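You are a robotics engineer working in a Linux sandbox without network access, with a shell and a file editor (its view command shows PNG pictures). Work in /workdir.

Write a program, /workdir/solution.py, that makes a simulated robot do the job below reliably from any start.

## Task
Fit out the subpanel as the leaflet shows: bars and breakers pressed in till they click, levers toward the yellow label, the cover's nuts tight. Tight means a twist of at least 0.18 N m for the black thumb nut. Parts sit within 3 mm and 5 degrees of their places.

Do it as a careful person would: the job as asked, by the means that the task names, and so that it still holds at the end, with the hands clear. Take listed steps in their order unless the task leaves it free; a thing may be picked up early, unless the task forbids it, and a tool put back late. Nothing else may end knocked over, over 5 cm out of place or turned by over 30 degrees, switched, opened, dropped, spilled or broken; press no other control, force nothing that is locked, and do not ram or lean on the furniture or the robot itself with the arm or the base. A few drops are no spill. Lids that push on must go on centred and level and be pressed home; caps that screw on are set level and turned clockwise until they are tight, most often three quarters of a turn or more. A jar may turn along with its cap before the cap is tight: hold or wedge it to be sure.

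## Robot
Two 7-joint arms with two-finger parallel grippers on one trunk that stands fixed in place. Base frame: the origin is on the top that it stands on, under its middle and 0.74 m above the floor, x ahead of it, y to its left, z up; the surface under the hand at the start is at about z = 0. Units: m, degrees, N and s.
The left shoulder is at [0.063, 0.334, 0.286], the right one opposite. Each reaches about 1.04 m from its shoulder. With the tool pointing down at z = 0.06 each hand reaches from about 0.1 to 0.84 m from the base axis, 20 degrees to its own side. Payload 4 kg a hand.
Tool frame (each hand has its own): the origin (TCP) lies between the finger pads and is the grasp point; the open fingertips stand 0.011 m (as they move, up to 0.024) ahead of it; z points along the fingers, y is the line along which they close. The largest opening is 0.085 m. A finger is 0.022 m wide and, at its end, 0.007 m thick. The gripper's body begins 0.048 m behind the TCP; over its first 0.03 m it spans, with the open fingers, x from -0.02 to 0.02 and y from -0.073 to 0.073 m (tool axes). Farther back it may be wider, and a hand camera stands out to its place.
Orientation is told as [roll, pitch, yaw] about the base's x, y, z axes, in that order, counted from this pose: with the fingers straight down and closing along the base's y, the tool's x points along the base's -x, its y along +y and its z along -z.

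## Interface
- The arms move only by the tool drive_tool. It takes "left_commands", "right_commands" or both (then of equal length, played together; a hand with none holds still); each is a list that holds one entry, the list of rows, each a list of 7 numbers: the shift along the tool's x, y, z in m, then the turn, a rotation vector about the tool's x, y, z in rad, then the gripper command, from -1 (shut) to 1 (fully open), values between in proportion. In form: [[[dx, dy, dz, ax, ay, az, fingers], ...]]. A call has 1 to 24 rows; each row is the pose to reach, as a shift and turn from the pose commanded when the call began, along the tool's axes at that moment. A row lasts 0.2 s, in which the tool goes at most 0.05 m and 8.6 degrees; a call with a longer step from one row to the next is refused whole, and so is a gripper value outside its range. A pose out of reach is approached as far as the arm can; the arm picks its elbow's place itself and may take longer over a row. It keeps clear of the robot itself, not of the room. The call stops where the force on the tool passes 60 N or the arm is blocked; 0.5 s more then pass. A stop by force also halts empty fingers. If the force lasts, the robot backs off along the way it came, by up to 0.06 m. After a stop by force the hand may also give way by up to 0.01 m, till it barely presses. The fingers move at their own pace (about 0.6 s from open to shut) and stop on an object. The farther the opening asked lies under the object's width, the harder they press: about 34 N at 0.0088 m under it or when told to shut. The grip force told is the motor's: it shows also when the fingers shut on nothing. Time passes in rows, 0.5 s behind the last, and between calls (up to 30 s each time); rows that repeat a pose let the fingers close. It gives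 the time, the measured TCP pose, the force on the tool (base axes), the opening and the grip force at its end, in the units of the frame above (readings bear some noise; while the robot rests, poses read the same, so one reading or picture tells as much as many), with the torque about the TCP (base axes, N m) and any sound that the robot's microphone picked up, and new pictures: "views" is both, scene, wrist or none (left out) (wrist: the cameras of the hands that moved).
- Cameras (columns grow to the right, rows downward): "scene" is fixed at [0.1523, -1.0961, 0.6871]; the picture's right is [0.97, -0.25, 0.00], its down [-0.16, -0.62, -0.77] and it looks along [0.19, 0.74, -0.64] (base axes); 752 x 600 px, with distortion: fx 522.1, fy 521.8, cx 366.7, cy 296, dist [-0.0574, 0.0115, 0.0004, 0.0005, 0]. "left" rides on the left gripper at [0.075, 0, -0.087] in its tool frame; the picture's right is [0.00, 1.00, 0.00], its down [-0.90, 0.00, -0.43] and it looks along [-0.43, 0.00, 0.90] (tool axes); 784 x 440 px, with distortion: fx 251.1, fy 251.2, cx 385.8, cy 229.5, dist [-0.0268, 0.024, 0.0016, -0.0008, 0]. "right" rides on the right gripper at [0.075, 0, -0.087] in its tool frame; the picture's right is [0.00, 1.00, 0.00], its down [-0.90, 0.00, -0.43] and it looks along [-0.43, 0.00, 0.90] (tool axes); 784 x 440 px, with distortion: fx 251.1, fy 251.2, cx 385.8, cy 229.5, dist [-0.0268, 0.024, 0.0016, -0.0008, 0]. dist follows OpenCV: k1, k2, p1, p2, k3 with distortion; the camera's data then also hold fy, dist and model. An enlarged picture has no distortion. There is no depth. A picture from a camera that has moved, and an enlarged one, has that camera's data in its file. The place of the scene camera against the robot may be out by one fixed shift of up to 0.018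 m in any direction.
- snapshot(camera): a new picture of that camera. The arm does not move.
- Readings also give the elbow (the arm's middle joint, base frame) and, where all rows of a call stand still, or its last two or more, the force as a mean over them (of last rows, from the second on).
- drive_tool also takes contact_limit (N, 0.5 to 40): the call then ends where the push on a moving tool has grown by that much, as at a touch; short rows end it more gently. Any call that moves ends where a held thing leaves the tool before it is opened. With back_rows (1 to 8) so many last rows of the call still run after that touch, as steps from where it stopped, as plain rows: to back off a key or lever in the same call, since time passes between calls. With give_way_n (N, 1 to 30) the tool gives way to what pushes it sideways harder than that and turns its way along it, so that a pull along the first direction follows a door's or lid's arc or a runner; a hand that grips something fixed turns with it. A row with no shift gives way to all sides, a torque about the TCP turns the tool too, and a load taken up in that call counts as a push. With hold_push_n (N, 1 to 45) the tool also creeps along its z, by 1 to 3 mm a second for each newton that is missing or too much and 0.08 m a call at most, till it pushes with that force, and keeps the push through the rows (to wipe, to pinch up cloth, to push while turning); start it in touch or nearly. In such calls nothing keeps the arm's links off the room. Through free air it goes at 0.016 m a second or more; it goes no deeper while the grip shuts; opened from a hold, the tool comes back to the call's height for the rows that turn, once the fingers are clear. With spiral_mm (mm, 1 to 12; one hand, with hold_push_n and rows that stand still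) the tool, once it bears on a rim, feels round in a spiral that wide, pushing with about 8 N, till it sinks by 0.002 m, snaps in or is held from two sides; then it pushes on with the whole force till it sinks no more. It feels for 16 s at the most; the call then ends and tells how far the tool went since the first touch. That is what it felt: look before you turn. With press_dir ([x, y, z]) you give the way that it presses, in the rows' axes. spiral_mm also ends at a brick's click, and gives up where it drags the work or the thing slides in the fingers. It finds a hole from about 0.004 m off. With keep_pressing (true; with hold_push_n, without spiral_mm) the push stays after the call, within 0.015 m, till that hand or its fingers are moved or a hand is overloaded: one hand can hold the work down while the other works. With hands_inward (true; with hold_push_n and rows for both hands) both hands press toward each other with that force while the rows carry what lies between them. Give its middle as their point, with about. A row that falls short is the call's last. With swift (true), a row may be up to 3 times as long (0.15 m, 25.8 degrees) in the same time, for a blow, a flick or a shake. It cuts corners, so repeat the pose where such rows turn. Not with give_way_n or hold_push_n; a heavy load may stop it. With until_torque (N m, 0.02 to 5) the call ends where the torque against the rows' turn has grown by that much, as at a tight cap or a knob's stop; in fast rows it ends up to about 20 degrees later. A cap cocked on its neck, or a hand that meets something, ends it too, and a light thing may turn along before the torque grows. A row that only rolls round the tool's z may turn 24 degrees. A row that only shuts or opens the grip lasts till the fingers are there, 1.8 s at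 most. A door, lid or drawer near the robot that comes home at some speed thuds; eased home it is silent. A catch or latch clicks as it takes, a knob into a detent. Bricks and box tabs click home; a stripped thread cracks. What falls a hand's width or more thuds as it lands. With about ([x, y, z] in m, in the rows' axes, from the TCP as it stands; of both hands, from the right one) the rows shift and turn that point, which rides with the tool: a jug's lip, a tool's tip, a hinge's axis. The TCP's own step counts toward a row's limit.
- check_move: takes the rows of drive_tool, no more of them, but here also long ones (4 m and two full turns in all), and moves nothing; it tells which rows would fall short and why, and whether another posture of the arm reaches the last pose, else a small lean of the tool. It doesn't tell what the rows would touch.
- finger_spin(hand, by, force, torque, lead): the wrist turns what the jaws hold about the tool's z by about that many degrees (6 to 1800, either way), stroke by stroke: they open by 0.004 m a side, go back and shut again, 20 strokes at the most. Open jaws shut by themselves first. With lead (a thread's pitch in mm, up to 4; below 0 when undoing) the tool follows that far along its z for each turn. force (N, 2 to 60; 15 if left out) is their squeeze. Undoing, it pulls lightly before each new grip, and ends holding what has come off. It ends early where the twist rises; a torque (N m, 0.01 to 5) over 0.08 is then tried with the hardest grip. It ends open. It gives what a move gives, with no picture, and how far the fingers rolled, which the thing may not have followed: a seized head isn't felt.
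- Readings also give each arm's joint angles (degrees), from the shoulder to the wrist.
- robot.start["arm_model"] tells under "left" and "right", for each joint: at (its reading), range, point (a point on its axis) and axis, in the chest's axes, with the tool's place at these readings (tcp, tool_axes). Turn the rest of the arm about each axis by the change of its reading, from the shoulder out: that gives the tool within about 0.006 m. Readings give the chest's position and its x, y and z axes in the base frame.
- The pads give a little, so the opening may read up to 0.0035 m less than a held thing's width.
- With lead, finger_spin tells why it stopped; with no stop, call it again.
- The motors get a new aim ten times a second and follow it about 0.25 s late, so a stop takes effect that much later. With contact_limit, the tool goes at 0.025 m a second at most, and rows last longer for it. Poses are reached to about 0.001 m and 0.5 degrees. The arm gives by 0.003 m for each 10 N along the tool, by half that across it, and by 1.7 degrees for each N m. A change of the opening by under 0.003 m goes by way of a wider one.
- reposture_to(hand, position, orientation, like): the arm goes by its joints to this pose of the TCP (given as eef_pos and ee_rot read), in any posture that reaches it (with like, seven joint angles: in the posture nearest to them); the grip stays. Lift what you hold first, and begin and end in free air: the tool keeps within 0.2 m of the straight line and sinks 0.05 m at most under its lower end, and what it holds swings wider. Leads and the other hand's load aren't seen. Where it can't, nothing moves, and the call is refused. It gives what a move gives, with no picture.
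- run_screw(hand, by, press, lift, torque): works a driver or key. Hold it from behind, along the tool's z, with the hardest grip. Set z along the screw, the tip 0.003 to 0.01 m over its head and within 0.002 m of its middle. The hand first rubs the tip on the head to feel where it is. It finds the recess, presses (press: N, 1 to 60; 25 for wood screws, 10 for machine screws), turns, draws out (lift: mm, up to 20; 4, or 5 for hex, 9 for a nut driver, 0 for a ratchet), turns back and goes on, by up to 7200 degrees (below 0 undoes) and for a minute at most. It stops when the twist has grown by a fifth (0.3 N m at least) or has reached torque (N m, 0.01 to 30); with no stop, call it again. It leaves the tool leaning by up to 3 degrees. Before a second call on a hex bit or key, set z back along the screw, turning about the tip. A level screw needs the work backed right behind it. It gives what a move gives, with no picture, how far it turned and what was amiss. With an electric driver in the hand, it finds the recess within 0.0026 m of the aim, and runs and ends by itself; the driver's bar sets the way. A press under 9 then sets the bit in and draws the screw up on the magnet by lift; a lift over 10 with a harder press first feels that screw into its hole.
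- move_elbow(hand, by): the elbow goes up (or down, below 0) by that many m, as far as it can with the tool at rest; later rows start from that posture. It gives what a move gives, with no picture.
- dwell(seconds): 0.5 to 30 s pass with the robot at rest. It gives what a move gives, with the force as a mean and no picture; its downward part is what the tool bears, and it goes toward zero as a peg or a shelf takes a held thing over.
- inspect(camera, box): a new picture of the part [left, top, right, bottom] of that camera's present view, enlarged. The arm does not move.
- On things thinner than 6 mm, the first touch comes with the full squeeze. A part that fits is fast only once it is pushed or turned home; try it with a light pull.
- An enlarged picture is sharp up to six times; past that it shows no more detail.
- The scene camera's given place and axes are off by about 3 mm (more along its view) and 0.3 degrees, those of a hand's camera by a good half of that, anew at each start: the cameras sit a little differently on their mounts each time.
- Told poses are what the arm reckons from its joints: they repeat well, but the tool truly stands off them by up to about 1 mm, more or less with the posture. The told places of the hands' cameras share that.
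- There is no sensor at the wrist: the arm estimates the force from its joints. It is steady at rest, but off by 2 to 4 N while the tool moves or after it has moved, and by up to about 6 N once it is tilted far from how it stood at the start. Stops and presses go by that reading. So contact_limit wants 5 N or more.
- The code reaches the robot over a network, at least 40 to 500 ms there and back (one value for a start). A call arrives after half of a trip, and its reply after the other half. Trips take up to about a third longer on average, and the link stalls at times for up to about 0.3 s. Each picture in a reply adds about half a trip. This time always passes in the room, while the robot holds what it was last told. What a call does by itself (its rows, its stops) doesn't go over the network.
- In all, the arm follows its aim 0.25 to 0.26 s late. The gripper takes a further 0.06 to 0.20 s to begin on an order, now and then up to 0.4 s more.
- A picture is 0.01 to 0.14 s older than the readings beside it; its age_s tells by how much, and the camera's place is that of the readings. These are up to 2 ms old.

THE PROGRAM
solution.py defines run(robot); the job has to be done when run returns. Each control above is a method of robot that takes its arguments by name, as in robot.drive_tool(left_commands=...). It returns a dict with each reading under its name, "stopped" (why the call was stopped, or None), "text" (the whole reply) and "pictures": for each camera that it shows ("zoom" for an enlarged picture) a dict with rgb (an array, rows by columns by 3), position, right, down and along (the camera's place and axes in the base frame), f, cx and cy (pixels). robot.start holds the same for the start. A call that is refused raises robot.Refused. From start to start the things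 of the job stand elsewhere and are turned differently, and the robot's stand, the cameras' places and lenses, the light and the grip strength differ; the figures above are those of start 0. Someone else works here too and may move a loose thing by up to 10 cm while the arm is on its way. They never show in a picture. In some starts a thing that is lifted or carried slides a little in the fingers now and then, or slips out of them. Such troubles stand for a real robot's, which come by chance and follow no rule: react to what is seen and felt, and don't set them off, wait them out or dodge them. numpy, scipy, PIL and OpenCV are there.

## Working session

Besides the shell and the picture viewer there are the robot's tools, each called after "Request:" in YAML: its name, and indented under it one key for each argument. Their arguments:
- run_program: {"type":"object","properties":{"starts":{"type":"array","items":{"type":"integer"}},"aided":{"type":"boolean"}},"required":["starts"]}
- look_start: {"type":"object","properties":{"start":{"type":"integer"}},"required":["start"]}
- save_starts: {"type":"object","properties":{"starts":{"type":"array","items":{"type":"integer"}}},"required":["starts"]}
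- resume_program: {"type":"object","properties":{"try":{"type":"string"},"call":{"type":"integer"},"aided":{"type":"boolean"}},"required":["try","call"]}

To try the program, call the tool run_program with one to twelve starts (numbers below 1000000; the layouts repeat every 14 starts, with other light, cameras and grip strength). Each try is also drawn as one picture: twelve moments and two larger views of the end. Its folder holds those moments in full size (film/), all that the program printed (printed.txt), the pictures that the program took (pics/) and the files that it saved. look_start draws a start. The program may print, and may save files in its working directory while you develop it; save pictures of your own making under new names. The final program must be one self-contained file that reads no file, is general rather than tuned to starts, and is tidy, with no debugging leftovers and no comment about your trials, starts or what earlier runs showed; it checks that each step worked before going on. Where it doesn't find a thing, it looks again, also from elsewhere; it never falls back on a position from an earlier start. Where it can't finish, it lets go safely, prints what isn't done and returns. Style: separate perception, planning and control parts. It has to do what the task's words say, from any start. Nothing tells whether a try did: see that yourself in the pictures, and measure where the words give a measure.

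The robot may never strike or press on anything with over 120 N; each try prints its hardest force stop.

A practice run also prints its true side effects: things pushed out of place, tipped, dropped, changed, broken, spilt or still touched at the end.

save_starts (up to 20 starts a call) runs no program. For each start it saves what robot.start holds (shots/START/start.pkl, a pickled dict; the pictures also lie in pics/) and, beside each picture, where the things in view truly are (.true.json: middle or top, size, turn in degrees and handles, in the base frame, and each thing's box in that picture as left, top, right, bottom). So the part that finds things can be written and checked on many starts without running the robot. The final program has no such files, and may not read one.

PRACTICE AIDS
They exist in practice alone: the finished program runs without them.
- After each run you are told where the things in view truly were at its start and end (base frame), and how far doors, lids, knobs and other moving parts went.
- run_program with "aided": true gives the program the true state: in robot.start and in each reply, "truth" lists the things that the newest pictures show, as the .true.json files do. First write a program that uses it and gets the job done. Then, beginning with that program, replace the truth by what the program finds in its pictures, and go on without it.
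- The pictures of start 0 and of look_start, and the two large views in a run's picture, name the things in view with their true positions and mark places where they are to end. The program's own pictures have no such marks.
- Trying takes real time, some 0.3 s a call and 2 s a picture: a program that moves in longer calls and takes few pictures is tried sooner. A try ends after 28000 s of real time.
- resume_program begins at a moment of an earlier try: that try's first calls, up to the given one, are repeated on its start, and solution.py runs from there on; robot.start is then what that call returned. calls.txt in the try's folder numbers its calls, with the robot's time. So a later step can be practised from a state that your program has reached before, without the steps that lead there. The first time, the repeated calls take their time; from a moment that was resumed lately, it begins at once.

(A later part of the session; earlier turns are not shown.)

```bash
cd /workdir; cat src/20_fit.py src/30_find.py
```

```text
# ======================================================================================================================
# Perception: pictures, and models fitted to their edges
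# ======================================================================================================================

class Picture:
    """One picture from a hand's camera. `fix` corrects the told camera pose; the gripper hides a part of the view."""

    PALEST_WOOD = -0.5

    def __init__(self, data, fix, tool, opening):
        self.rgb = np.asarray(data['rgb'])
        self.smooth = cv2.GaussianBlur(self.rgb, (0, 0), 0.7)
        axes = np.array([data['right'], data['down'], data['along']], float).T
        self.told = frame(data['position'], Rotation.from_matrix(axes).as_matrix())
        self.focal = np.array([data['f'], data.get('fy', data['f'])], float)
        self.centre = np.array([data['cx'], data['cy']], float)
        self.size = np.array(self.rgb.shape[1::-1])
        self.fix, self.tool = fix, tool
        self.hand = [(gripper_shape(round(opening / MM), camera=False, pad=1.5), tool)]

    @property
    def pose(self):
        return nudged(self.told, self.fix, self.told)

    @property
    def eye(self):
        return self.pose[:3, 3]

    def project(self, points, pose=None):
        local = carry(inverse(self.pose if pose is None else pose), points)
        return self.centre + self.focal * local[..., :2] / np.maximum(local[..., 2:], 1e-3)

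    def rays(self, pixels):
        flat = (np.asarray(pixels, float).reshape(-1, 2) - self.centre) / self.focal
        return unit(np.c_[flat, np.ones(len(flat))]) @ self.pose[:3, :3].T

    def on_level(self, pixels, z):
        """Where the pixels' rays meet the level z."""
        rays = self.rays(pixels)
        return self.eye + rays * ((z - self.eye[2]) / np.minimum(rays[:, 2], -1e-3))[:, None]

    def holds(self, pixels, border=2):
        return ((pixels > border) & (pixels < self.size - 1 - border)).all(-1)

    def shown(self, bodies):
        """A mask of the pixels in which any of these bodies, or the hand, should show."""
        pixels = np.stack(np.meshgrid(*(np.arange(1.5, n, 4) for n in self.size)), -1)
        depth = cast([*bodies, *self.hand], self.eye, self.rays(pixels))[0].reshape(pixels.shape[:2])
        mask = cv2.dilate(np.isfinite(depth).astype(np.uint8), np.ones((3, 3), np.uint8))
        return cv2.resize(mask, tuple(self.size.tolist()), interpolation=cv2.INTER_NEAREST) > 0

    def logs(self):
        return np.ascontiguousarray(np.log(self.smooth + np.float32(8)).transpose(2, 0, 1))

    def coolness(self):
        """About zero on wood, higher on white, grey and black, lower in the shadows on wood."""
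        cool = self.logs[2] - self.logs[0]
        return cool - min(np.percentile(cool, 25), self.PALEST_WOOD)

    def colours(self):
        """Masks of the colours that tell the parts apart."""
        red, green, blue = self.logs
        exposure = np.percentile(self.smooth.max(2), 80)
        bright = self.smooth.max(2) / exposure
        masks = {'red': (red - green > 0.8) & (green - blue < 0.5),
                 'green': (green - red > 0.05) & (2 * green - red - blue > 0.35) & (green > blue),
                 'blue': (blue - green > 0.15) & (blue - red > 0.4),
                 'yellow': (green - blue > 0.65) & (red - green < 0.42 * (green - blue)) & (green - red < 0.2)
                 & (bright > 0.4)}
        plain = ~np.any(list(masks.values()), 0)
        return {**masks, 'black': plain
                & (bright < np.select([self.coolness > 0.15, self.coolness > 0], [0.5, 0.4], 0.15)),
                'dim': plain & (bright < 0.4), 'pale': (self.coolness > 0.25) & (bright > 0.4),
                'brass': (red - blue > 0.5) & (bright > 0.5),
                'white': (self.coolness > 0.25) & (self.smooth[..., 2] > 0.72 * exposure)}


def sample(image, pixels):
    pixels = pixels.astype(np.float32)
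    return cv2.remap(image, pixels[..., 0], pixels[..., 1], cv2.INTER_LINEAR,
                     borderMode=cv2.BORDER_REPLICATE).astype(np.float32)


def cast(bodies, eye, rays):
    """The depth and material that each ray meets first among (shape, pose) pairs."""
    depth, material = np.full(len(rays), np.inf), np.full(len(rays), TABLE)
    for shape, pose in bodies:
        found, kind = shape.cast(carry(inverse(pose), eye), rays @ pose[:3, :3], pose[2, :3])
        material, depth = np.where(found < depth, kind, material), np.minimum(found, depth)
    return depth, material


class Outline:
    """The edge points of a posed shape that a picture should show, each with the change of colour across it."""

    LEAST_CONTRAST = 45

    def __init__(self, picture, shape, pose, others=()):
        self.picture, eye = picture, picture.eye
        local, tangents = shape.edges(carry(inverse(pose), eye))
        index = np.flatnonzero(picture.holds(picture.project(carry(pose, local)), 3))
        points = carry(pose, local[index])
        reach = np.linalg.norm(points - eye, axis=1)
        rays = unit(points - eye)
        bodies = [(shape, pose), *others, *picture.hand]
        seen = cast(bodies, eye, rays)[0] > reach - 0.4 * MM
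        across = np.cross(rays, tangents[index] @ pose[:3, :3].T)
        seen &= np.linalg.norm(across, axis=1) > 0.25
        index, points, reach, rays, across = index[seen], points[seen], reach[seen], rays[seen], unit(across[seen])
        steps = np.array([-2.2, -0.3, 0.3, 2.2])[:, None, None] / picture.focal[0]
        sides = cast(bodies, eye, unit(rays + steps * across).reshape(-1, 3))[1].reshape(4, -1)
        change = PALETTE[sides[2]] - PALETTE[sides[1]]
        keep = (sides[0] == sides[1]) & (sides[2] == sides[3]) & (sides != HAND).all(0)
        keep &= np.linalg.norm(change, axis=1) > self.LEAST_CONTRAST
        self.index, self.sides, self.change = index[keep], sides[1:3, keep], unit(change[keep])
        self.local, points = local[self.index], points[keep]
        self.pixels = picture.project(points)
        self.along = unit(picture.project(points + 1e-4 * tangents[self.index] @ pose[:3, :3].T) - self.pixels)
        aside = (picture.project(points + 1e-4 * across[keep]) - self.pixels) / 1e-4
        normal = self.along[:, ::-1] * (1, -1)
        self.normal = normal * np.sign((normal * aside).sum(1))[:, None]
        self.scale = float(np.median(np.abs((normal * aside).sum(1)))) if len(points) else 1.0

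    def __len__(self):
        return len(self.local)

    def profiles(self, reach):
        """How steeply the colour changes in the expected way, at offsets (pixels) across each edge point."""
        step = max(0.5, reach / 30)
        offsets = np.arange(-math.ceil(reach / step) - 2, math.ceil(reach / step) + 3) * step
        line = self.pixels[:, None] + offsets[:, None] * self.normal[:, None]
        colour = sum(sample(self.picture.smooth, line + k * self.along[:, None]) for k in (-1.5, 0, 1.5)) / 3
        level = (colour * self.change[:, None]).sum(2)
        span = 2 if step < 0.8 else 1
        slope = level[:, 2 + span:level.shape[1] - 2 + span] - level[:, 2 - span:-2 - span]
        return offsets[2:-2], slope

    def strength(self, slope):
        """Slopes as shares from 0 to 1, high only at the steepest place around."""
        around = cv2.dilate(slope.astype(np.float32), np.ones((1, 9), np.uint8))
        return np.clip(slope / np.maximum(around, 1e-3), 0, 1) ** 3 * np.clip((slope - 3) / 22, 0, 1)

    def match(self, reach):
        """The offset of the best edge within reach of each point, and a weight for it."""
        offsets, slope = self.profiles(reach)
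        peaks = np.zeros_like(slope)
        peaks[:, 1:-1] = np.where((slope[:, 1:-1] >= slope[:, :-2]) & (slope[:, 1:-1] > slope[:, 2:]), slope[:, 1:-1],
                                  0)
        best = np.clip((np.sqrt(np.maximum(peaks, 0)) * np.exp(-0.5 * (offsets / reach) ** 2)).argmax(1), 1,
                       len(offsets) - 2)
        rows = np.arange(len(best))
        a, b, c = slope[rows, best - 1], slope[rows, best], slope[rows, best + 1]
        fine = np.clip((c - a) / np.maximum(2 * (2 * b - a - c), 1e-6), -0.5, 0.5)
        return offsets[best] + fine * (offsets[1] - offsets[0]), np.clip((peaks[rows, best] - 4) / 25, 0, 1)

    def offsets(self, pose, camera=None):
        """How far (pixels) the edge points move across their edges with another pose of the thing or the camera."""
        return ((self.picture.project(carry(pose, self.local), camera) - self.pixels) * self.normal).sum(1)


# A pose, and the share of the edges expected there that were found.
Fit = collections.namedtuple('Fit', 'pose score')


def twists(**ranges):
    """A grid of twists; each of x, y, z (mm) and rx, ry, rz (degrees) is given as (reach, step)."""
    axes = []
    for name, size in zip(('x', 'y', 'z', 'rx', 'ry', 'rz'), spreads(1, 1, 1, 1, 1, 1)):
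        reach, step = ranges.get(name, (0, 1))
        axes.append(np.arange(-int(reach / step), int(reach / step) + 1) * step * size)
    return np.stack(np.meshgrid(*axes), -1).reshape(-1, 6)


def spreads(x, y, z, rx, ry, rz):
    return np.r_[np.array([x, y, z]) * MM, np.radians([rx, ry, rz])]


def vote(pictures, shape, pose, grid, others=(), pivot=None):
    """The best of the poses that the grid's twists lead to, by the edges that each would explain."""
    pivot = frame(carry(pose, shape.middle)) if pivot is None else pivot
    total, count = np.zeros(len(grid)), 0
    for picture in pictures:
        outline = Outline(picture, shape, pose, others)
        if len(outline) < 5:
            continue
        slopes = np.stack([outline.offsets(nudged(pose, 1e-4 * e, pivot)) for e in np.eye(6)], 1) / 1e-4
        thin = max(1, len(outline) // 300)
        moved = slopes[::thin] @ grid.T
        offsets, slope = outline.profiles(min(np.abs(moved).max() + 2, 150))
        step = offsets[1] - offsets[0]
        blur = max(2, round(1.2 * MM * outline.scale / step))
        strength = cv2.dilate(outline.strength(slope)[::thin], np.ones((1, blur | 1), np.uint8))
        strength = cv2.GaussianBlur(strength, (0, 0), sigmaX=0.5 * blur + 0.3, sigmaY=0.01)
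        cells = np.clip(np.round((moved - offsets[0]) / step), 0, len(offsets) - 1).astype(np.int32)
        total += np.take_along_axis(strength, cells, 1).sum(0) * thin
        count += len(outline)
    return Fit(nudged(pose, grid[total.argmax()], pivot), total.max() / (count + 10)) if count else Fit(pose, 0.0)


def refine(pictures, shape, pose, spread, others=(), pivot=None, reaches=(2.5, 1.5, 0.8, 0.6), camera_spread=None):
    """Draw the pose onto the pictures' edges, sought within each of `reaches` (mm) in turn.

    `spread` tells how far the pose may stray. With `camera_spread`, the correction that the pictures share is fitted too.
    """
    pivot = frame(carry(pose, shape.middle)) if pivot is None else pivot
    state, score = np.zeros(6), 0.0
    if camera_spread is not None:
        state, spread = np.r_[state, pictures[0].fix], np.r_[spread, camera_spread]
    for reach in reaches:
        outlines = [o for o in (Outline(p, shape, nudged(pose, state[:6], pivot), others) for p in pictures)
                    if len(o) >= 5]
        if not outlines:
            return Fit(pose, 0.0)

        def moved(s):
            cameras = [nudged(o.picture.told, s[6:], o.picture.told) if len(s) > 6 else None for o in outlines]
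            return np.concatenate([o.offsets(nudged(pose, s[:6], pivot), c) for o, c in zip(outlines, cameras)])

        slopes = np.stack([moved(state + 1e-5 * e) for e in np.eye(len(state))], 1) / 1e-5
        reach_px = [max(2.0, reach * MM * o.scale) for o in outlines]
        found, weight = (np.concatenate(v) for v in zip(*[o.match(r) for o, r in zip(outlines, reach_px)]))
        width = np.concatenate([np.full(len(o), r) for o, r in zip(outlines, reach_px)])
        noise = np.concatenate([np.full(len(o), 1.0 + 0.3 * MM * o.scale) for o in outlines])
        change = np.zeros(len(state))
        for narrow in (1.0, 0.6, 0.4, 0.4):
            w = weight / (1 + ((found - slopes @ change) / (narrow * width)) ** 2) ** 2 / noise ** 2
            normal = slopes.T @ (w[:, None] * slopes) + np.diag(spread ** -2.0)
            change = np.linalg.solve(normal, slopes.T @ (w * found) - state / spread ** 2)
        state = state + change
        if camera_spread is not None:
            pictures[0].fix[:] = state[6:]
        hit = np.abs(found - slopes @ change) < noise
        score = float((np.minimum(1.5 * weight, 1) * hit).sum() / (len(hit) + 5))
    return Fit(nudged(pose, state[:6], pivot), score)


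# ======================================================================================================================
# Perception: finding the things
# ======================================================================================================================

LEAST_SCORE = 0.42


class TopView:
    """The table from straight above, sharp at one level, pieced together from pictures."""

    CELL = 0.003

    def __init__(self, pictures, level, x=(-0.06, 0.72), y=(-0.9, 0.9)):
        self.pictures = pictures
        self.points = np.stack(np.broadcast_arrays(np.arange(*x, self.CELL)[None], np.arange(*y, self.CELL)[:, None],
                                                   level), -1)
        self.pixels = [p.project(self.points) for p in pictures]
        slant = np.stack([np.where(p.holds(pixels) & (sample(p.shown([]).astype(np.uint8), pixels) == 0),
                                   np.linalg.norm(self.points - p.eye, axis=2) / (p.eye[2] - level), np.inf)
                          for p, pixels in zip(pictures, self.pixels)])
        self.source, self.seen = slant.argmin(0), slant.min(0) < 2

    def of(self, feature):
        """The map of a feature, which is a function of a picture."""
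        layers = np.stack([sample(feature(p), pixels) for p, pixels in zip(self.pictures, self.pixels)])
        return np.take_along_axis(layers, self.source[None], 0)[0]

    def slabs(self, feature, length, width, yaws=range(0, 180, 4), flanks=((0, 1), (0, -1), (1, 0), (-1, 0)),
              without=()):
        """Poses of the rectangles in which a feature stands most clearly higher than on their flanks."""
        seen = self.seen & (self.of(lambda p: p.shown(without).astype(np.uint8)) == 0)
        layers = np.dstack([self.of(feature) * seen, seen]).astype(np.float32)
        side = int(math.hypot(*seen.shape))
        cells, rim = np.maximum(np.round((np.array([length, width]) - 0.004) / self.CELL), 1).astype(int), 4
        found = []
        for yaw in yaws:
            warp = cv2.getRotationMatrix2D((seen.shape[1] / 2, seen.shape[0] / 2), yaw, 1)
            warp[:, 2] += (side - np.array(seen.shape[::-1])) / 2
            turned = cv2.warpAffine(layers, warp, (side, side))

            def mean(size, least_seen):
                total = cv2.blur(turned, tuple(size.tolist()))
                return np.where(total[..., 1] > least_seen, total[..., 0] / np.maximum(total[..., 1], 0.01), np.nan)

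            around = [mean(np.array([rim, cells[1]]), 0.2), mean(np.array([cells[0], rim]), 0.2)]
            inside, steps = mean(cells, 0.6), []
            for flank in flanks:
                offset = np.array(flank) * ((cells + rim) // 2 + 2)
                steps.append(inside - np.roll(around[abs(flank[1])], -offset[::-1], (0, 1)))
            steps = np.clip(np.nan_to_num(steps), -0.1, 0.8)
            score = cv2.blur((steps.min(0) + steps.mean(0)).astype(np.float32), (3, 3))
            for _ in range(3):
                _, best, _, peak = cv2.minMaxLoc(score)
                cv2.circle(score, peak, 15, -1, -1)
                x, y = cv2.invertAffineTransform(warp) @ (*peak, 1) * self.CELL + self.points[0, 0, :2]
                found.append((best, standing(x, y, 0, yaw)))
        poses = []
        for _, pose in sorted(found, key=lambda f: -f[0]):
            if all(distance(pose, p) > 0.03 for p in poses):
                poses.append(pose)
        return poses[:4]


def paleness(picture):
    return np.clip(picture.coolness, 0, 0.5)


def darkness(picture):
    return -np.log(picture.smooth[..., 2] + np.float32(25))


def best_views(pictures, point, count):
    """The pictures that show the point from most nearly above."""
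    showing = [p for p in pictures if p.holds(p.project(point), 12)]
    return sorted(showing, key=lambda p: np.linalg.norm((p.eye - point)[:2]))[:count]


def settle_on(pictures, shape, guesses, others=(), reach=10, turn_reach=6):
    """The best fit near any of the guesses for something that rests on the table or on a tray."""
    grid = twists(x=(reach, 2), y=(reach, 2), rz=(turn_reach, min(turn_reach, math.degrees(0.002 / shape.radius))))
    fits = sorted((vote(pictures, shape, guess, grid, others) for guess in guesses), key=lambda f: -f.score)
    fits = [refine(pictures, shape, fit.pose, spreads(4, 4, 1.5, 0.1, 0.1, 6), others) for fit in fits[:2]]
    return max(fits, key=lambda f: f.score, default=Fit(np.eye(4), 0.0))


def find_large(pictures, shape, guesses):
    """The best fit in the two nearest views; as two cameras need not agree, it is judged in each view alone."""
    fits = [settle_on(best_views(pictures, guess[:3, 3], 2), shape, [guess], reach=16, turn_reach=4)
            for guess in guesses]
    best = max(fits, key=lambda f: f.score)
    alone = [settle_on([picture], shape, [best.pose], turn_reach=1)
             for picture in best_views(pictures, best.pose[:3, 3], 2)]
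    return Fit(best.pose, max([best.score, sum(fit.score for fit in alone) / 2]))


def find_housing(pictures, shape=HOUSING):
    """By its grey box or its dark row of slots. Which way round it stands is left open."""
    guesses = TopView(pictures, 0.06).slabs(paleness, 0.31, 0.194) + TopView(pictures, 0.034).slabs(darkness, 0.2115,
                                                                                                    0.086)
    if shape is not HOUSING:
        guesses += [guess @ turn('z', 180) for guess in guesses]
    return find_large(pictures, shape, guesses)


def label_evidence(pictures, pose):
    """Above zero where the yellow label is on the front wall of the housing so posed, below where it is on the back."""
    evidence = 0.0
    for side in (1, -1):
        points = carry(pose, np.array([(x, -97.3 * side, z) for x in range(-40, 41, 5) for z in range(38, 56, 3)]) * MM)
        shares = []
        for picture in pictures:
            pixels, facing = picture.project(points), -side * unit(picture.eye - points.mean(0)) @ pose[:3, 1]
            if facing > 0.15 and picture.holds(pixels).all():
                column, row = np.round(pixels).astype(int).T
                if not picture.shown([])[row, column].any():
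                    red, green, blue = picture.logs[:, row, column]
                    shares.append(np.mean((green - blue > 0.65) & (red - green < 0.6 * (green - blue))))
        evidence += side * (max(shares, default=0.3) - 0.3)
    return evidence


def find_leaflet(pictures, known):
    """By the pale strip along its lower edge."""
    view = TopView(pictures, 0.008, x=(0.42, 0.67), y=(-0.6, 0.6))
    strip = view.slabs(paleness, 0.42, 0.02, range(-114, -64, 2), ((0, -1),), known)[0]
    pose = leaflet_pose(*carry(strip, (0, -0.007, 0))[:2], yaw_of(strip))
    return Fit(pose, settle_on(pictures, LEAFLET, [pose], known, reach=14, turn_reach=3).score)


def colour_agreement(picture, kind, pose, others):
    """How well the black and the telling colour of a part, so posed, match those in the picture.

    A nut's outline is much the same either way round, so black seen in the place of brass, or the reverse, weighs heavily.
    """
    pixels_per_mm = picture.focal[0] * MM / np.linalg.norm(picture.eye - pose[:3, 3])
    corners, step = picture.project(carry(pose, kind.shape.corners)), max(1, round(1.2 * pixels_per_mm))
    low, high = (np.clip(v, 0, picture.size - 1).astype(int)
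                 for v in (corners.min(0) - 4 * step, corners.max(0) + 4 * step))
    column, row = np.meshgrid(*(np.arange(a, b + 1, step) for a, b in zip(low, high)))
    rays = picture.rays(np.stack([column, row], -1))
    depth, material = (v.reshape(row.shape) for v in cast([(kind.shape, pose)], picture.eye, rays))
    other_depth = cast([*others, *picture.hand], picture.eye, rays)[0].reshape(row.shape)
    counted = np.isinf(other_depth) | (depth < other_depth)
    agreement = []
    for colour in {kind.mark, 'black'} & {MATERIALS[m] for m in kind.shape.material} & set(picture.colours):
        expected, found = (material == MATERIALS.index(colour)) & counted, picture.colours[colour][row, column] & counted
        possible = np.isfinite(depth) if colour == 'pale' else expected
        shares = [(a & (cv2.dilate(b.astype(np.uint8), None) > 0)).sum() / (a.sum() + 5)
                  for a, b in ((expected, found), (found, possible))]
        agreement.append(np.prod(shares))
    swapped = 0
    for expected, found in itertools.permutations(('black', 'brass')) if kind is NUT else ():
        core = cv2.erode(((material == MATERIALS.index(expected)) & counted).astype(np.uint8), None) > 0
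        swapped += (core & picture.colours[found][row, column]).sum() / (np.isfinite(depth).sum() + 5)
    return float(np.mean(agreement)) * math.exp(-8 * swapped)


def judged(picture, kind, fit, others):
    return Thing(kind.shape, fit.pose, kind,
                 fit.score ** 0.65 * colour_agreement(picture, kind, fit.pose, others) ** 0.35)


def in_plain_view(picture, point, others):
    clear = cast([*others, *picture.hand], picture.eye,
                 unit(point - picture.eye)[None])[0][0] > np.linalg.norm(point - picture.eye)
    return clear and picture.holds(picture.project(point), 25)


def seen_again(picture, part, others):
    """The part as another picture shows it near its place."""
    return judged(picture, part.kind, settle_on([picture], part.shape, [part.pose], others), others)


def along_bar(picture, part, others):
    """A lying bar looks much the same when it is shifted by the spacing of its screws: the best of these places."""
    if part.kind not in (GROUND_BAR, NEUTRAL_BAR) or abs(part.pose[2, 0]) > 0.9:
        return part
    poses = (part.pose @ shift(x=i * SCREW_SPACING * MM) for i in range(-3, 4))
    fits = (refine([picture], part.shape, pose, spreads(2, 2, 1.5, 0.1, 0.1, 2), others) for pose in poses)
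    return max((judged(picture, part.kind, fit, others) for fit in fits), key=lambda thing: thing.score)


def part_on_ray(picture, kind, pixel, rests, others, level=0.002):
    """The best fit of a part that has a patch of its telling colour at this pixel."""
    found = []
    for rest, first in itertools.product(rests, (0, 180)):
        span = 360 // len(kind.turns) if abs(rest[2, 2]) > 0.99 else 360
        if first >= span:
            continue
        guesses = []
        for patch, yaw in itertools.product(kind.patches, range(first, min(first + 180, span), 20)):
            pose = standing(0, 0, level, yaw) @ rest
            centre = carry(pose, patch)
            guesses.append(shift(*(picture.on_level(pixel, centre[2])[0] - centre)) @ pose)
        fit = settle_on([picture], kind.shape, guesses, others, reach=min(12, kind.shape.radius / MM / 4),
                        turn_reach=10)
        found.append(along_bar(picture, judged(picture, kind, fit, others), others))
    return max(found, key=lambda t: t.score)


def blobs(picture, colour, others):
    """The middles of the patches of a colour that have a part's size and that no known thing explains."""
    pixels_per_mm = picture.focal[0] * MM / (picture.eye[2] - 0.03)
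    mask = (picture.colours[colour] & ~picture.shown(others)).astype(np.uint8)
    outlines = cv2.findContours(mask, cv2.RETR_LIST, cv2.CHAIN_APPROX_SIMPLE)[0]
    cv2.drawContours(mask, [hole for hole in outlines if cv2.contourArea(hole) < 400 * pixels_per_mm ** 2], -1, 1,
                     cv2.FILLED)
    size = cv2.getStructuringElement(cv2.MORPH_ELLIPSE, (round(6 * pixels_per_mm) | 1,) * 2)
    mask = cv2.morphologyEx(mask, cv2.MORPH_OPEN if colour in ('black', 'dim') else cv2.MORPH_CLOSE, size)
    least, most = {'black': (200, 3000), 'dim': (400, 900), 'green': (35, 6000)}.get(colour, (150, 6000))
    for contour in cv2.findContours(mask, cv2.RETR_EXTERNAL, cv2.CHAIN_APPROX_SIMPLE)[0]:
        moments = cv2.moments(cv2.convexHull(contour))
        if moments['m00'] > 0:
            pixel = np.array([moments['m10'], moments['m01']]) / moments['m00']
            spot = picture.on_level(pixel, 0.03)[0]
            area = moments['m00'] * (((spot - picture.eye) @ picture.pose[:3, 2]) / picture.focal[0] / MM) ** 2
            if least < area < most and picture.holds(pixel, 8):
                yield pixel


def find_parts(pictures, wanted, table):
    """The wanted parts (a list of kinds) that show in the pictures besides the things known."""
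    found, known = [], table.bodies()

    def keep(candidates):
        for part in sorted(candidates, key=lambda t: -t.score):
            alone = all(t.shape.gap(carry(inverse(t.pose), [part.middle]))[0] > 0.008 for t in found)
            if part.score > LEAST_SCORE and alone and sum(t.kind is part.kind for t in found) < wanted.count(part.kind):
                found.append(part)
                known.append((part.shape, part.pose))

    def explained(picture, pixel, candidates):
        bodies = [(t.shape, t.pose) for t in candidates if t.score > 0.8]
        return np.isfinite(cast(bodies, picture.eye, picture.rays(pixel))[0][0])

    if COVER in wanted:
        guesses = TopView(pictures, 0.007, y=table.span).slabs(darkness, 0.207, 0.052, without=known)
        fit = find_large(pictures, COVER.shape, [shift(z=0.003) @ guess for guess in guesses])
        keep([Thing(COVER.shape, fit.pose, COVER, fit.score)])
    for colour in ('green', 'blue', 'red', 'yellow', 'black', 'pale'):
        kinds = [kind for kind in dict.fromkeys(wanted) if kind.mark == colour]
        if not kinds:
            continue
        if colour == 'pale':
            hiding = [body for body in known if body[0] is not COVER.shape]
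            slabs = TopView(pictures, 0.018, y=table.span).slabs(paleness, 0.106, 0.014, range(0, 180, 6),
                                                                 without=hiding)
            seeds = [(p, p.project(spot)) for spot in (s[:3, 3] + 0.018 * UP for s in slabs)
                     for p in best_views(pictures, spot, 2)]
        else:
            shades = itertools.product(pictures, ('black', 'dim') if colour == 'black' else (colour,))
            seeds = [(p, pixel) for p, shade in shades
                     for pixel in blobs(p, shade, known) if table.holds(p.on_level(pixel, 0.03)[0])]
        candidates = []
        for picture, pixel in sorted(seeds, key=lambda seed: seed[0].rays(seed[1])[0, 2]):
            if not explained(picture, pixel, candidates):
                parts = [part_on_ray(picture, kind, pixel, kind.rests[:1], known) for kind in kinds]
                if max(t.score for t in parts) < 0.8:
                    tumbled = max((part_on_ray(picture, kind, pixel, kind.rests[1:], known) for kind in kinds),
                                  key=lambda t: t.score)
                    tumbled.score **= 2
                    parts.append(tumbled)
                candidates.append(max(parts, key=lambda t: t.score))
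        keep(candidates)
    return found


def find_span(pictures):
    """Where the table ends to the right and to the left: between these ends the rows of the top view are bright."""
    view = TopView(pictures, 0.0, x=(0.12, 0.54))
    y, profile = view.points[:, 0, 1], np.percentile(view.of(lambda p: p.smooth[..., 1]), 88, axis=1)
    bright = np.clip(profile / np.median(profile[np.abs(y) < 0.25]) - 0.62, -0.15, 0.15) * (view.seen.mean(1) > 0.7)
    middle = max(y[np.abs(y) < 0.35], key=lambda middle: bright[np.abs(y - middle) < TABLE_WIDTH / 2].sum())
    return middle - TABLE_WIDTH / 2, middle + TABLE_WIDTH / 2


def find_room(pictures, table):
    """Places on the bare wood, or under loose parts: x, y and how far the wood reaches around each."""
    view = TopView(pictures, 0.0, x=(0.05, 0.62), y=table.span)
    wood = cv2.medianBlur((np.abs(view.of(lambda p: p.coolness) - 0.03) < 0.26).astype(np.uint8), 9) > 0
    vacant = view.of(lambda p: p.shown([(t.shape, t.pose)
                                        for t in table.parts if t.kind is not COVER]).astype(np.uint8)) > 0
    room = cv2.distanceTransform(np.pad((wood | vacant) & view.seen, 1).astype(np.uint8), cv2.DIST_L2, 5)[1:-1, 1:-1]
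    return np.dstack([view.points[..., :2], room * view.CELL])[::3, ::3].reshape(-1, 3)
```

```bash
cd /workdir; cat src/32_fallen.py src/35_track.py src/40_kin.py
```

```text
# ======================================================================================================================
# Perception: a part that has fallen onto other things and may lie at any slant
# ======================================================================================================================

# The colours by which such a part is sought, each with the other materials that can pass for it.
LOOKALIKES = {'black': ('grey',), 'red': (), 'green': (), 'blue': (), 'yellow': ('brass', 'copper'),
              'white': ('pale', 'rim', 'plate'),
              'brass': ('table', 'board', 'copper', 'yellow')}
SOUGHT_AS = {'pale': 'white', 'plate': 'black'}
ASKEW_SPREAD = spreads(4, 4, 4, 6, 6, 6)


class Surprises:
    """A map for each colour: 1 where it shows and the known things do not explain it, 0 where they do, below 0 where it is absent."""

    def __init__(self, picture, known):
        self.picture, size = picture, tuple(picture.size.tolist())
        pixels = np.stack(np.meshgrid(*(np.arange(0.5, n, 2) for n in size)), -1)
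        depth, material = cast([*known, *picture.hand], picture.eye, picture.rays(pixels))
        self.depth, material = (cv2.resize(v.reshape(pixels.shape[:2]).astype(np.float32), size,
                                           interpolation=cv2.INTER_NEAREST)
                                for v in (depth, material))
        explained = [cv2.dilate(np.isin(material, [MATERIALS.index(m) for m in (colour, *alike)]).astype(np.float32),
                                np.ones((5, 5)))
                     for colour, alike in LOOKALIKES.items()]
        self.maps = np.stack([np.where(picture.colours[colour], 1 - mask, -0.3)
                              for colour, mask in zip(LOOKALIKES, explained)])

    def at(self, points, colours, maps):
        """The maps' values where the points show; zero for those that are hidden or out of the picture."""
        pixels = self.picture.project(points)
        column, row = np.moveaxis(np.clip(pixels + 0.5, 0, self.picture.size - 1).astype(int), -1, 0)
        open_view = np.linalg.norm(points - self.picture.eye, axis=-1) < self.depth[row, column] + 3 * MM
        return maps[colours, row, column] * (open_view & self.picture.holds(pixels))

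    def merits(self, skin, axes, origins):
        """For many poses of a part, the sum of the maps over the area that it would cover."""
        points, normals = origins[:, None] + skin.points @ axes.transpose(0, 2, 1), skin.normals @ axes.transpose(0, 2, 1)
        to_eye = self.picture.eye - points
        area = np.maximum((normals * to_eye).sum(2), 0) / np.linalg.norm(to_eye, axis=2) ** 3
        return (area * self.at(points, skin.colours, self.maps)).sum(1)


Skin = collections.namedtuple('Skin', 'points normals colours')


@functools.cache
def skin_of(shape):
    """Points strewn evenly over those faces of a shape that have one of the colours sought."""
    rng, found = np.random.default_rng(0), []
    colour_of = np.array([list(LOOKALIKES).index(m) if m in LOOKALIKES else -1
                          for m in ('white' if m == 'pale' else m for m in MATERIALS)])
    for normal in (*np.eye(3), *-np.eye(3)):
        eye = shape.middle + 10 * normal
        rays = unit(shape.middle + rng.uniform(-1, 1, (8000, 3)) * shape.size.max() / 2 - eye)
        depth, material = shape.cast(eye, rays, normal)
        found += [(eye + ray * far, normal, colour_of[m])
                  for ray, far, m in zip(rays, depth, material) if colour_of[m] >= 0]
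    return Skin(*map(np.array, zip(*(found[i] for i in rng.permutation(len(found))[:400]))))


def spots_of(colour, surprises, around):
    """The few points near a place where the views agree most on an unexplained patch of the colour."""
    steps = np.arange(-0.22, 0.22, 0.005)
    points = np.stack(np.meshgrid(around[0] + steps, around[1] + steps, np.arange(0.01, 0.13, 0.005)),
                      -1).reshape(-1, 3)
    votes = sum(s.at(points, 0, cv2.GaussianBlur(s.maps[colour].clip(0), (0, 0),
                                                 s.picture.focal[0] * 0.02)[None]) ** 0.5 for s in surprises)
    for _ in range(4):
        best = points[votes.argmax()]
        if votes.max() > 0.9:
            yield best
        votes[np.linalg.norm(points - best, axis=1) < 0.04] = 0


def poses_by_colour(surprises, kind, poses, count):
    """Let each of the poses climb, by ever smaller random steps, to where the colours fit best. Returns the best few."""
    skin, rng, middle, rows = skin_of(kind.shape), np.random.default_rng(0), kind.shape.middle, np.arange(len(poses))
    axes, centres = np.array([pose[:3, :3] for pose in poses]), np.array([carry(pose, middle) for pose in poses])
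    for size in np.geomspace(1, 0.08, 24):
        steps = rng.normal(size=(len(poses), 12, 6)) * size * np.repeat([0.009, min(0.3, 0.015 / kind.shape.radius)], 3)
        steps[:, 0] = 0
        tried = Rotation.from_rotvec(steps[..., 3:].reshape(-1, 3)).as_matrix() @ np.repeat(axes, 12, 0)
        moved = (centres[:, None] + steps[..., :3]).reshape(-1, 3)
        merits = sum(s.merits(skin, tried, moved - tried @ middle) for s in surprises)
        best = 12 * rows + merits.reshape(-1, 12).argmax(1)
        axes, centres = tried[best], moved[best]
    return [frame(centres[i] - axes[i] @ middle, axes[i]) for i in np.argsort(-merits[best])[:count]]


def fit_askew(pictures, kind, guess, others):
    """A part near the guess, free to shift and turn in every way."""
    step = min(4, math.degrees(0.002 / kind.shape.radius))
    grid = twists(x=(4, 2), y=(4, 2), z=(4, 2), rx=(2 * step, step), ry=(2 * step, step), rz=(2 * step, step))
    fit = refine(pictures, kind.shape, vote(pictures, kind.shape, guess, grid, others).pose, ASKEW_SPREAD, others)
    scores = [judged(picture, kind, fit, others).score for picture in pictures]
    return Thing(kind.shape, fit.pose, kind, float(np.mean(sorted(scores)[-2:])), askew=True)


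def askew_at(surprises, kind, spot, others):
    """The best fit of a part that shows its telling colour at this point."""
    skin = skin_of(kind.shape)
    patches = itertools.cycle(skin.points[skin.colours == list(LOOKALIKES).index(SOUGHT_AS.get(kind.mark, kind.mark))])
    poses = [turn('z', yaw) @ rest for rest in kind.rests for yaw in range(0, 360, 6 * len(kind.rests))]
    poses = poses_by_colour(surprises, kind, [shift(*(spot - carry(pose, next(patches)))) @ pose for pose in poses], 6)
    return max((fit_askew([s.picture for s in surprises], kind, pose, others) for pose in poses),
               key=lambda thing: thing.score)


def find_fallen(pictures, kind, around, seated, known):
    """The likeliest fit of a part in pictures of a place from several sides, or None. It may have dropped into its seat."""
    if (in_seat := fit_askew(pictures, kind, seated @ shift(z=kind.thread), known)).score > 0.82:
        return in_seat
    surprises = [Surprises(picture, known) for picture in pictures]
    spots = spots_of(list(LOOKALIKES).index(SOUGHT_AS.get(kind.mark, kind.mark)), surprises, around)
    best = max([in_seat, *(askew_at(surprises, kind, spot, known) for spot in spots)], key=lambda part: part.score)
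    return best if best.score > 0.7 else None


# ======================================================================================================================
# Perception: following things closely
# ======================================================================================================================

# A part that is seen within this distance of where it was expected has not been moved.
STAYING = 8 * MM


def calibrate(pictures, housing, others):
    """Fit the housing and the camera's place on its hand together, from pictures taken with the hand turned about.

    Each picture alone shows the housing off by the camera's own error, which turns with the hand: that gives a first guess.
    """
    pictures[0].fix[:] = 0
    fits = [settle_on([picture], housing.shape, [housing.pose], others, reach=14, turn_reach=3) for picture in pictures]
    equations = np.vstack([fit.score ** 2 * np.c_[np.eye(3, 2), -picture.told[:3, :3], fit.pose[:3, 3] - TABLE_LEVEL * UP]
                           for fit, picture in zip(fits, pictures)] + [0.1 * np.eye(3, 6, 2)])
    x, y, *pictures[0].fix[:3] = np.linalg.lstsq(equations[:, :5], equations[:, 5], rcond=None)[0]
    guess = standing(x, y, TABLE_LEVEL, yaw_of(max(fits, key=lambda fit: fit.score).pose))
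    return refine(pictures, housing.shape, guess, spreads(5, 5, 0.01, 0.01, 0.01, 3), others,
                  reaches=(3, 2, 1, 0.7, 0.6), camera_spread=spreads(2, 2, 3, 0.3, 0.3, 0.3))


def refit_housing(picture, housing, others, point):
    """The housing as it stands now, most exact at the given point."""
    def from_guess(pose):
        return refine([picture], housing.shape, pose, spreads(2, 2, 0.7, 0.1, 0.1, 0.7), others, frame(point))

    fit = from_guess(housing.pose)
    if fit.score < 0.7:
        wide = from_guess(vote([picture], housing.shape, housing.pose, twists(x=(12, 1.5), y=(12, 1.5), rz=(4, 0.5)),
                               others).pose)
        fit = wide if wide.score > fit.score + 0.12 else fit
    return fit


def refit_resting(picture, part, others):
    """A loose part from close by. Where it is not clear how it lies, the other ways are tried too."""
    if part.askew:
        found = fit_askew([picture], part.kind, part.pose, others)
        rival = askew_at([Surprises(picture, others)], part.kind, carry(found.pose, part.kind.patches.mean(0)), others)
        return rival if rival.score > found.score + 0.06 else found
    kind, found, rivals = part.kind, seen_again(picture, part, others), []
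    if found.score < 0.85:
        rivals.append(judged(picture, kind, settle_on([picture], kind.shape, [found.pose], others, reach=28), others))
    if kind is not COVER and (found.score < 0.6 or kind is NUT or tilt_of(part.pose) > 15):
        rivals.append(part_on_ray(picture, kind, picture.project(carry(found.pose, kind.patches.mean(0))), kind.rests,
                                  others))
    return along_bar(picture, max([found, *rivals], key=lambda thing: thing.score + 0.04 * (thing is found)), others)


def refit_closer(earlier, picture, part, others):
    """A loose part from just above. If it has stayed where the earlier picture showed it, both pictures count."""
    found = along_bar(picture, seen_again(picture, part, others), others)
    if distance(found.pose, part.pose) > STAYING:
        return found
    spread = ASKEW_SPREAD if part.askew else spreads(3, 3, 3, 0.1, 0.1, 3)
    return judged(picture, part.kind, refine([earlier, picture], part.shape, found.pose, spread, others), others)


def refit_seated(picture, kind, seated, others):
    """A part that should be at this pose in the housing. A nut may still be anywhere on its stud."""
    if not kind.thread:
        return refine([picture], kind.shape, seated, spreads(1, 1, 1, 1, 1, 1), others)
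    guess = vote([picture], kind.shape, seated @ shift(z=3 * MM), twists(x=(5, 1), y=(5, 1), z=(6, 3)), others)
    return refine([picture], kind.shape, guess.pose, spreads(2, 2, 4, 0.1, 0.1, 0.1), others)


def refit_held(picture, shape, taken, latest, others):
    """A part's pose in the tool's frame, given how it was taken and how it was last seen.

    It can slide between the pads, though hardly upward, and turn about the line along which they close.
    Of two fits that are about as good, the one that needs the smaller slide is believed.
    """
    tool = picture.tool

    def merit(fit):
        slide = inverse(tool) @ fit.pose @ inverse(taken)
        size = math.hypot(np.linalg.norm(slide[[0, 2], 3]) / MM, math.degrees(rotation_vector(slide[:3, :3])[1]) / 2)
        return fit.score - 0.012 * size - 0.03 * max(0, -slide[2, 3] / MM - 1)

    kept = [refine([picture], shape, tool @ hold, spreads(0.7, 0.7, 0.4, 0.5, 0.8, 0.8), others, tool)
            for hold in (taken, latest)]
    guesses = [vote([picture], shape, tool @ shift(z=sunk * MM) @ taken, twists(x=(7, 0.5), ry=(12, 1)), others, tool)
               for sunk in np.arange(0, 15, 2.5)]
    slid = [refine([picture], shape, guess.pose, spreads(1, 0.7, 1, 0.5, 2, 1), others, tool, (1.5, 1, 0.7, 0.6))
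            for guess in guesses]
    fit = max(kept + slid, key=lambda fit: merit(fit) + 0.03 * any(fit is other for other in kept))
    return Fit(inverse(tool) @ fit.pose, fit.score)

# ======================================================================================================================
# Planning: the arms' kinematics
# ======================================================================================================================

class Chain:
    """One arm's joints, from the model that the robot tells at its start. Angles are in radians."""

    WRIST_TO_TCP = 0.31
    MARGINS = np.radians([6, 6, 6, 0, 6, 6, 6])

    def __init__(self, start, side):
        model = start['arm_model'][side]
        chest = frame(start['chest position'], np.array(start['chest axes']).T)
        self.zero = np.radians(model['at'])
        self.low, self.high = np.radians(model['range']).T + np.array([self.MARGINS, -self.MARGINS])
        self.low[3], self.high[3] = self.low[3] + math.radians(8), self.high[3] - math.radians(1)
        self.points, self.axes = carry(chest, model['point']), unit(np.array(model['axis']) @ chest[:3, :3].T)
        self.tool = chest @ frame(model['tcp'], Rotation.from_matrix(np.array(model['tool_axes']).T).as_matrix())
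        self.cross = np.array([np.cross(np.eye(3), axis) for axis in self.axes])
        self.foot = self.points[0, :2]

    def forward(self, joints):
        """The tool's pose, and a point on each joint's axis with that axis."""
        change = (joints - self.zero)[:, None, None]
        turns = np.eye(3) + np.sin(change) * self.cross + (1 - np.cos(change)) * (self.cross @ self.cross)
        axes, offset = np.eye(3), np.zeros(3)
        points, directions = np.empty((7, 3)), np.empty((7, 3))
        for i in range(7):
            points[i], directions[i] = axes @ self.points[i] + offset, axes @ self.axes[i]
            axes = axes @ turns[i]
            offset = points[i] - axes @ self.points[i]
        return frame(offset, axes) @ self.tool, points, directions

    def swing(self, joints):
        """The first joint's angle that points the arm at where its wrist is in this posture."""
        x, y = self.forward(joints)[1][5, :2] - self.foot
        return math.atan2(y, x) * np.sign(self.axes[0, 2])

    def solve(self, pose, near=None, leeway=0.0):
        """Joint angles for a tool pose with the elbow straight up, or None. A leeway (m) loosens the joints' limits."""
        wrist = pose[:3, 3] - self.WRIST_TO_TCP * pose[:3, 2] - self.points[1]
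        if not 0.22 - leeway < np.linalg.norm(wrist) < 0.75 + leeway:
            return None
        if near is None:
            joints = np.radians([0.0, 25, 0, 90, 0, 65, 0])
            joints[0] = math.atan2(wrist[1], wrist[0]) * np.sign(self.axes[0, 2])
            tool, _, directions = self.forward(joints)
            spin = tool[:3, :3].T @ pose[:3, :3]
            joints[6] = math.atan2(spin[1, 0] - spin[0, 1],
                                   spin[0, 0] + spin[1, 1]) * np.sign(directions[6] @ tool[:3, 2])
        else:
            joints = near.copy()
        free = [0, 1, 3, 4, 5, 6]
        for _ in range(25):
            tool, points, directions = self.forward(joints)
            error = np.r_[pose[:3, 3] - tool[:3, 3], 0.3 * cv2.Rodrigues(pose[:3, :3] @ tool[:3, :3].T)[0][:, 0]]
            if np.abs(error).max() < 0.3 * MM:
                if near is None:
                    joints = (joints + np.pi) % (2 * np.pi) - np.pi
                return joints if (np.minimum(joints - self.low, self.high - joints) > -2 * leeway).all() else None
            slopes = np.vstack([np.cross(directions, tool[:3, 3] - points).T, 0.3 * directions.T])[:, free]
            step = slopes.T @ np.linalg.solve(slopes @ slopes.T + 1e-4 * np.eye(6), error)
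            joints[free] += step / max(1, np.abs(step).max() / 0.5)
        return None

    def links(self, joints):
        """Balls that cover the column, upper arm, forearm and wrist: their centres, radii, and which link each is of."""
        tool, points, _ = self.forward(joints)
        corners = [np.r_[self.foot, 0.02], points[1], points[3], points[5], tool[:3, 3] - 0.15 * tool[:3, 2]]
        centres = np.vstack([np.linspace(a, b, 12) for a, b in itertools.pairwise(corners)])
        return centres, np.repeat([0.047, 0.055, 0.048, 0.043], 12), np.repeat(range(4), 12)
```

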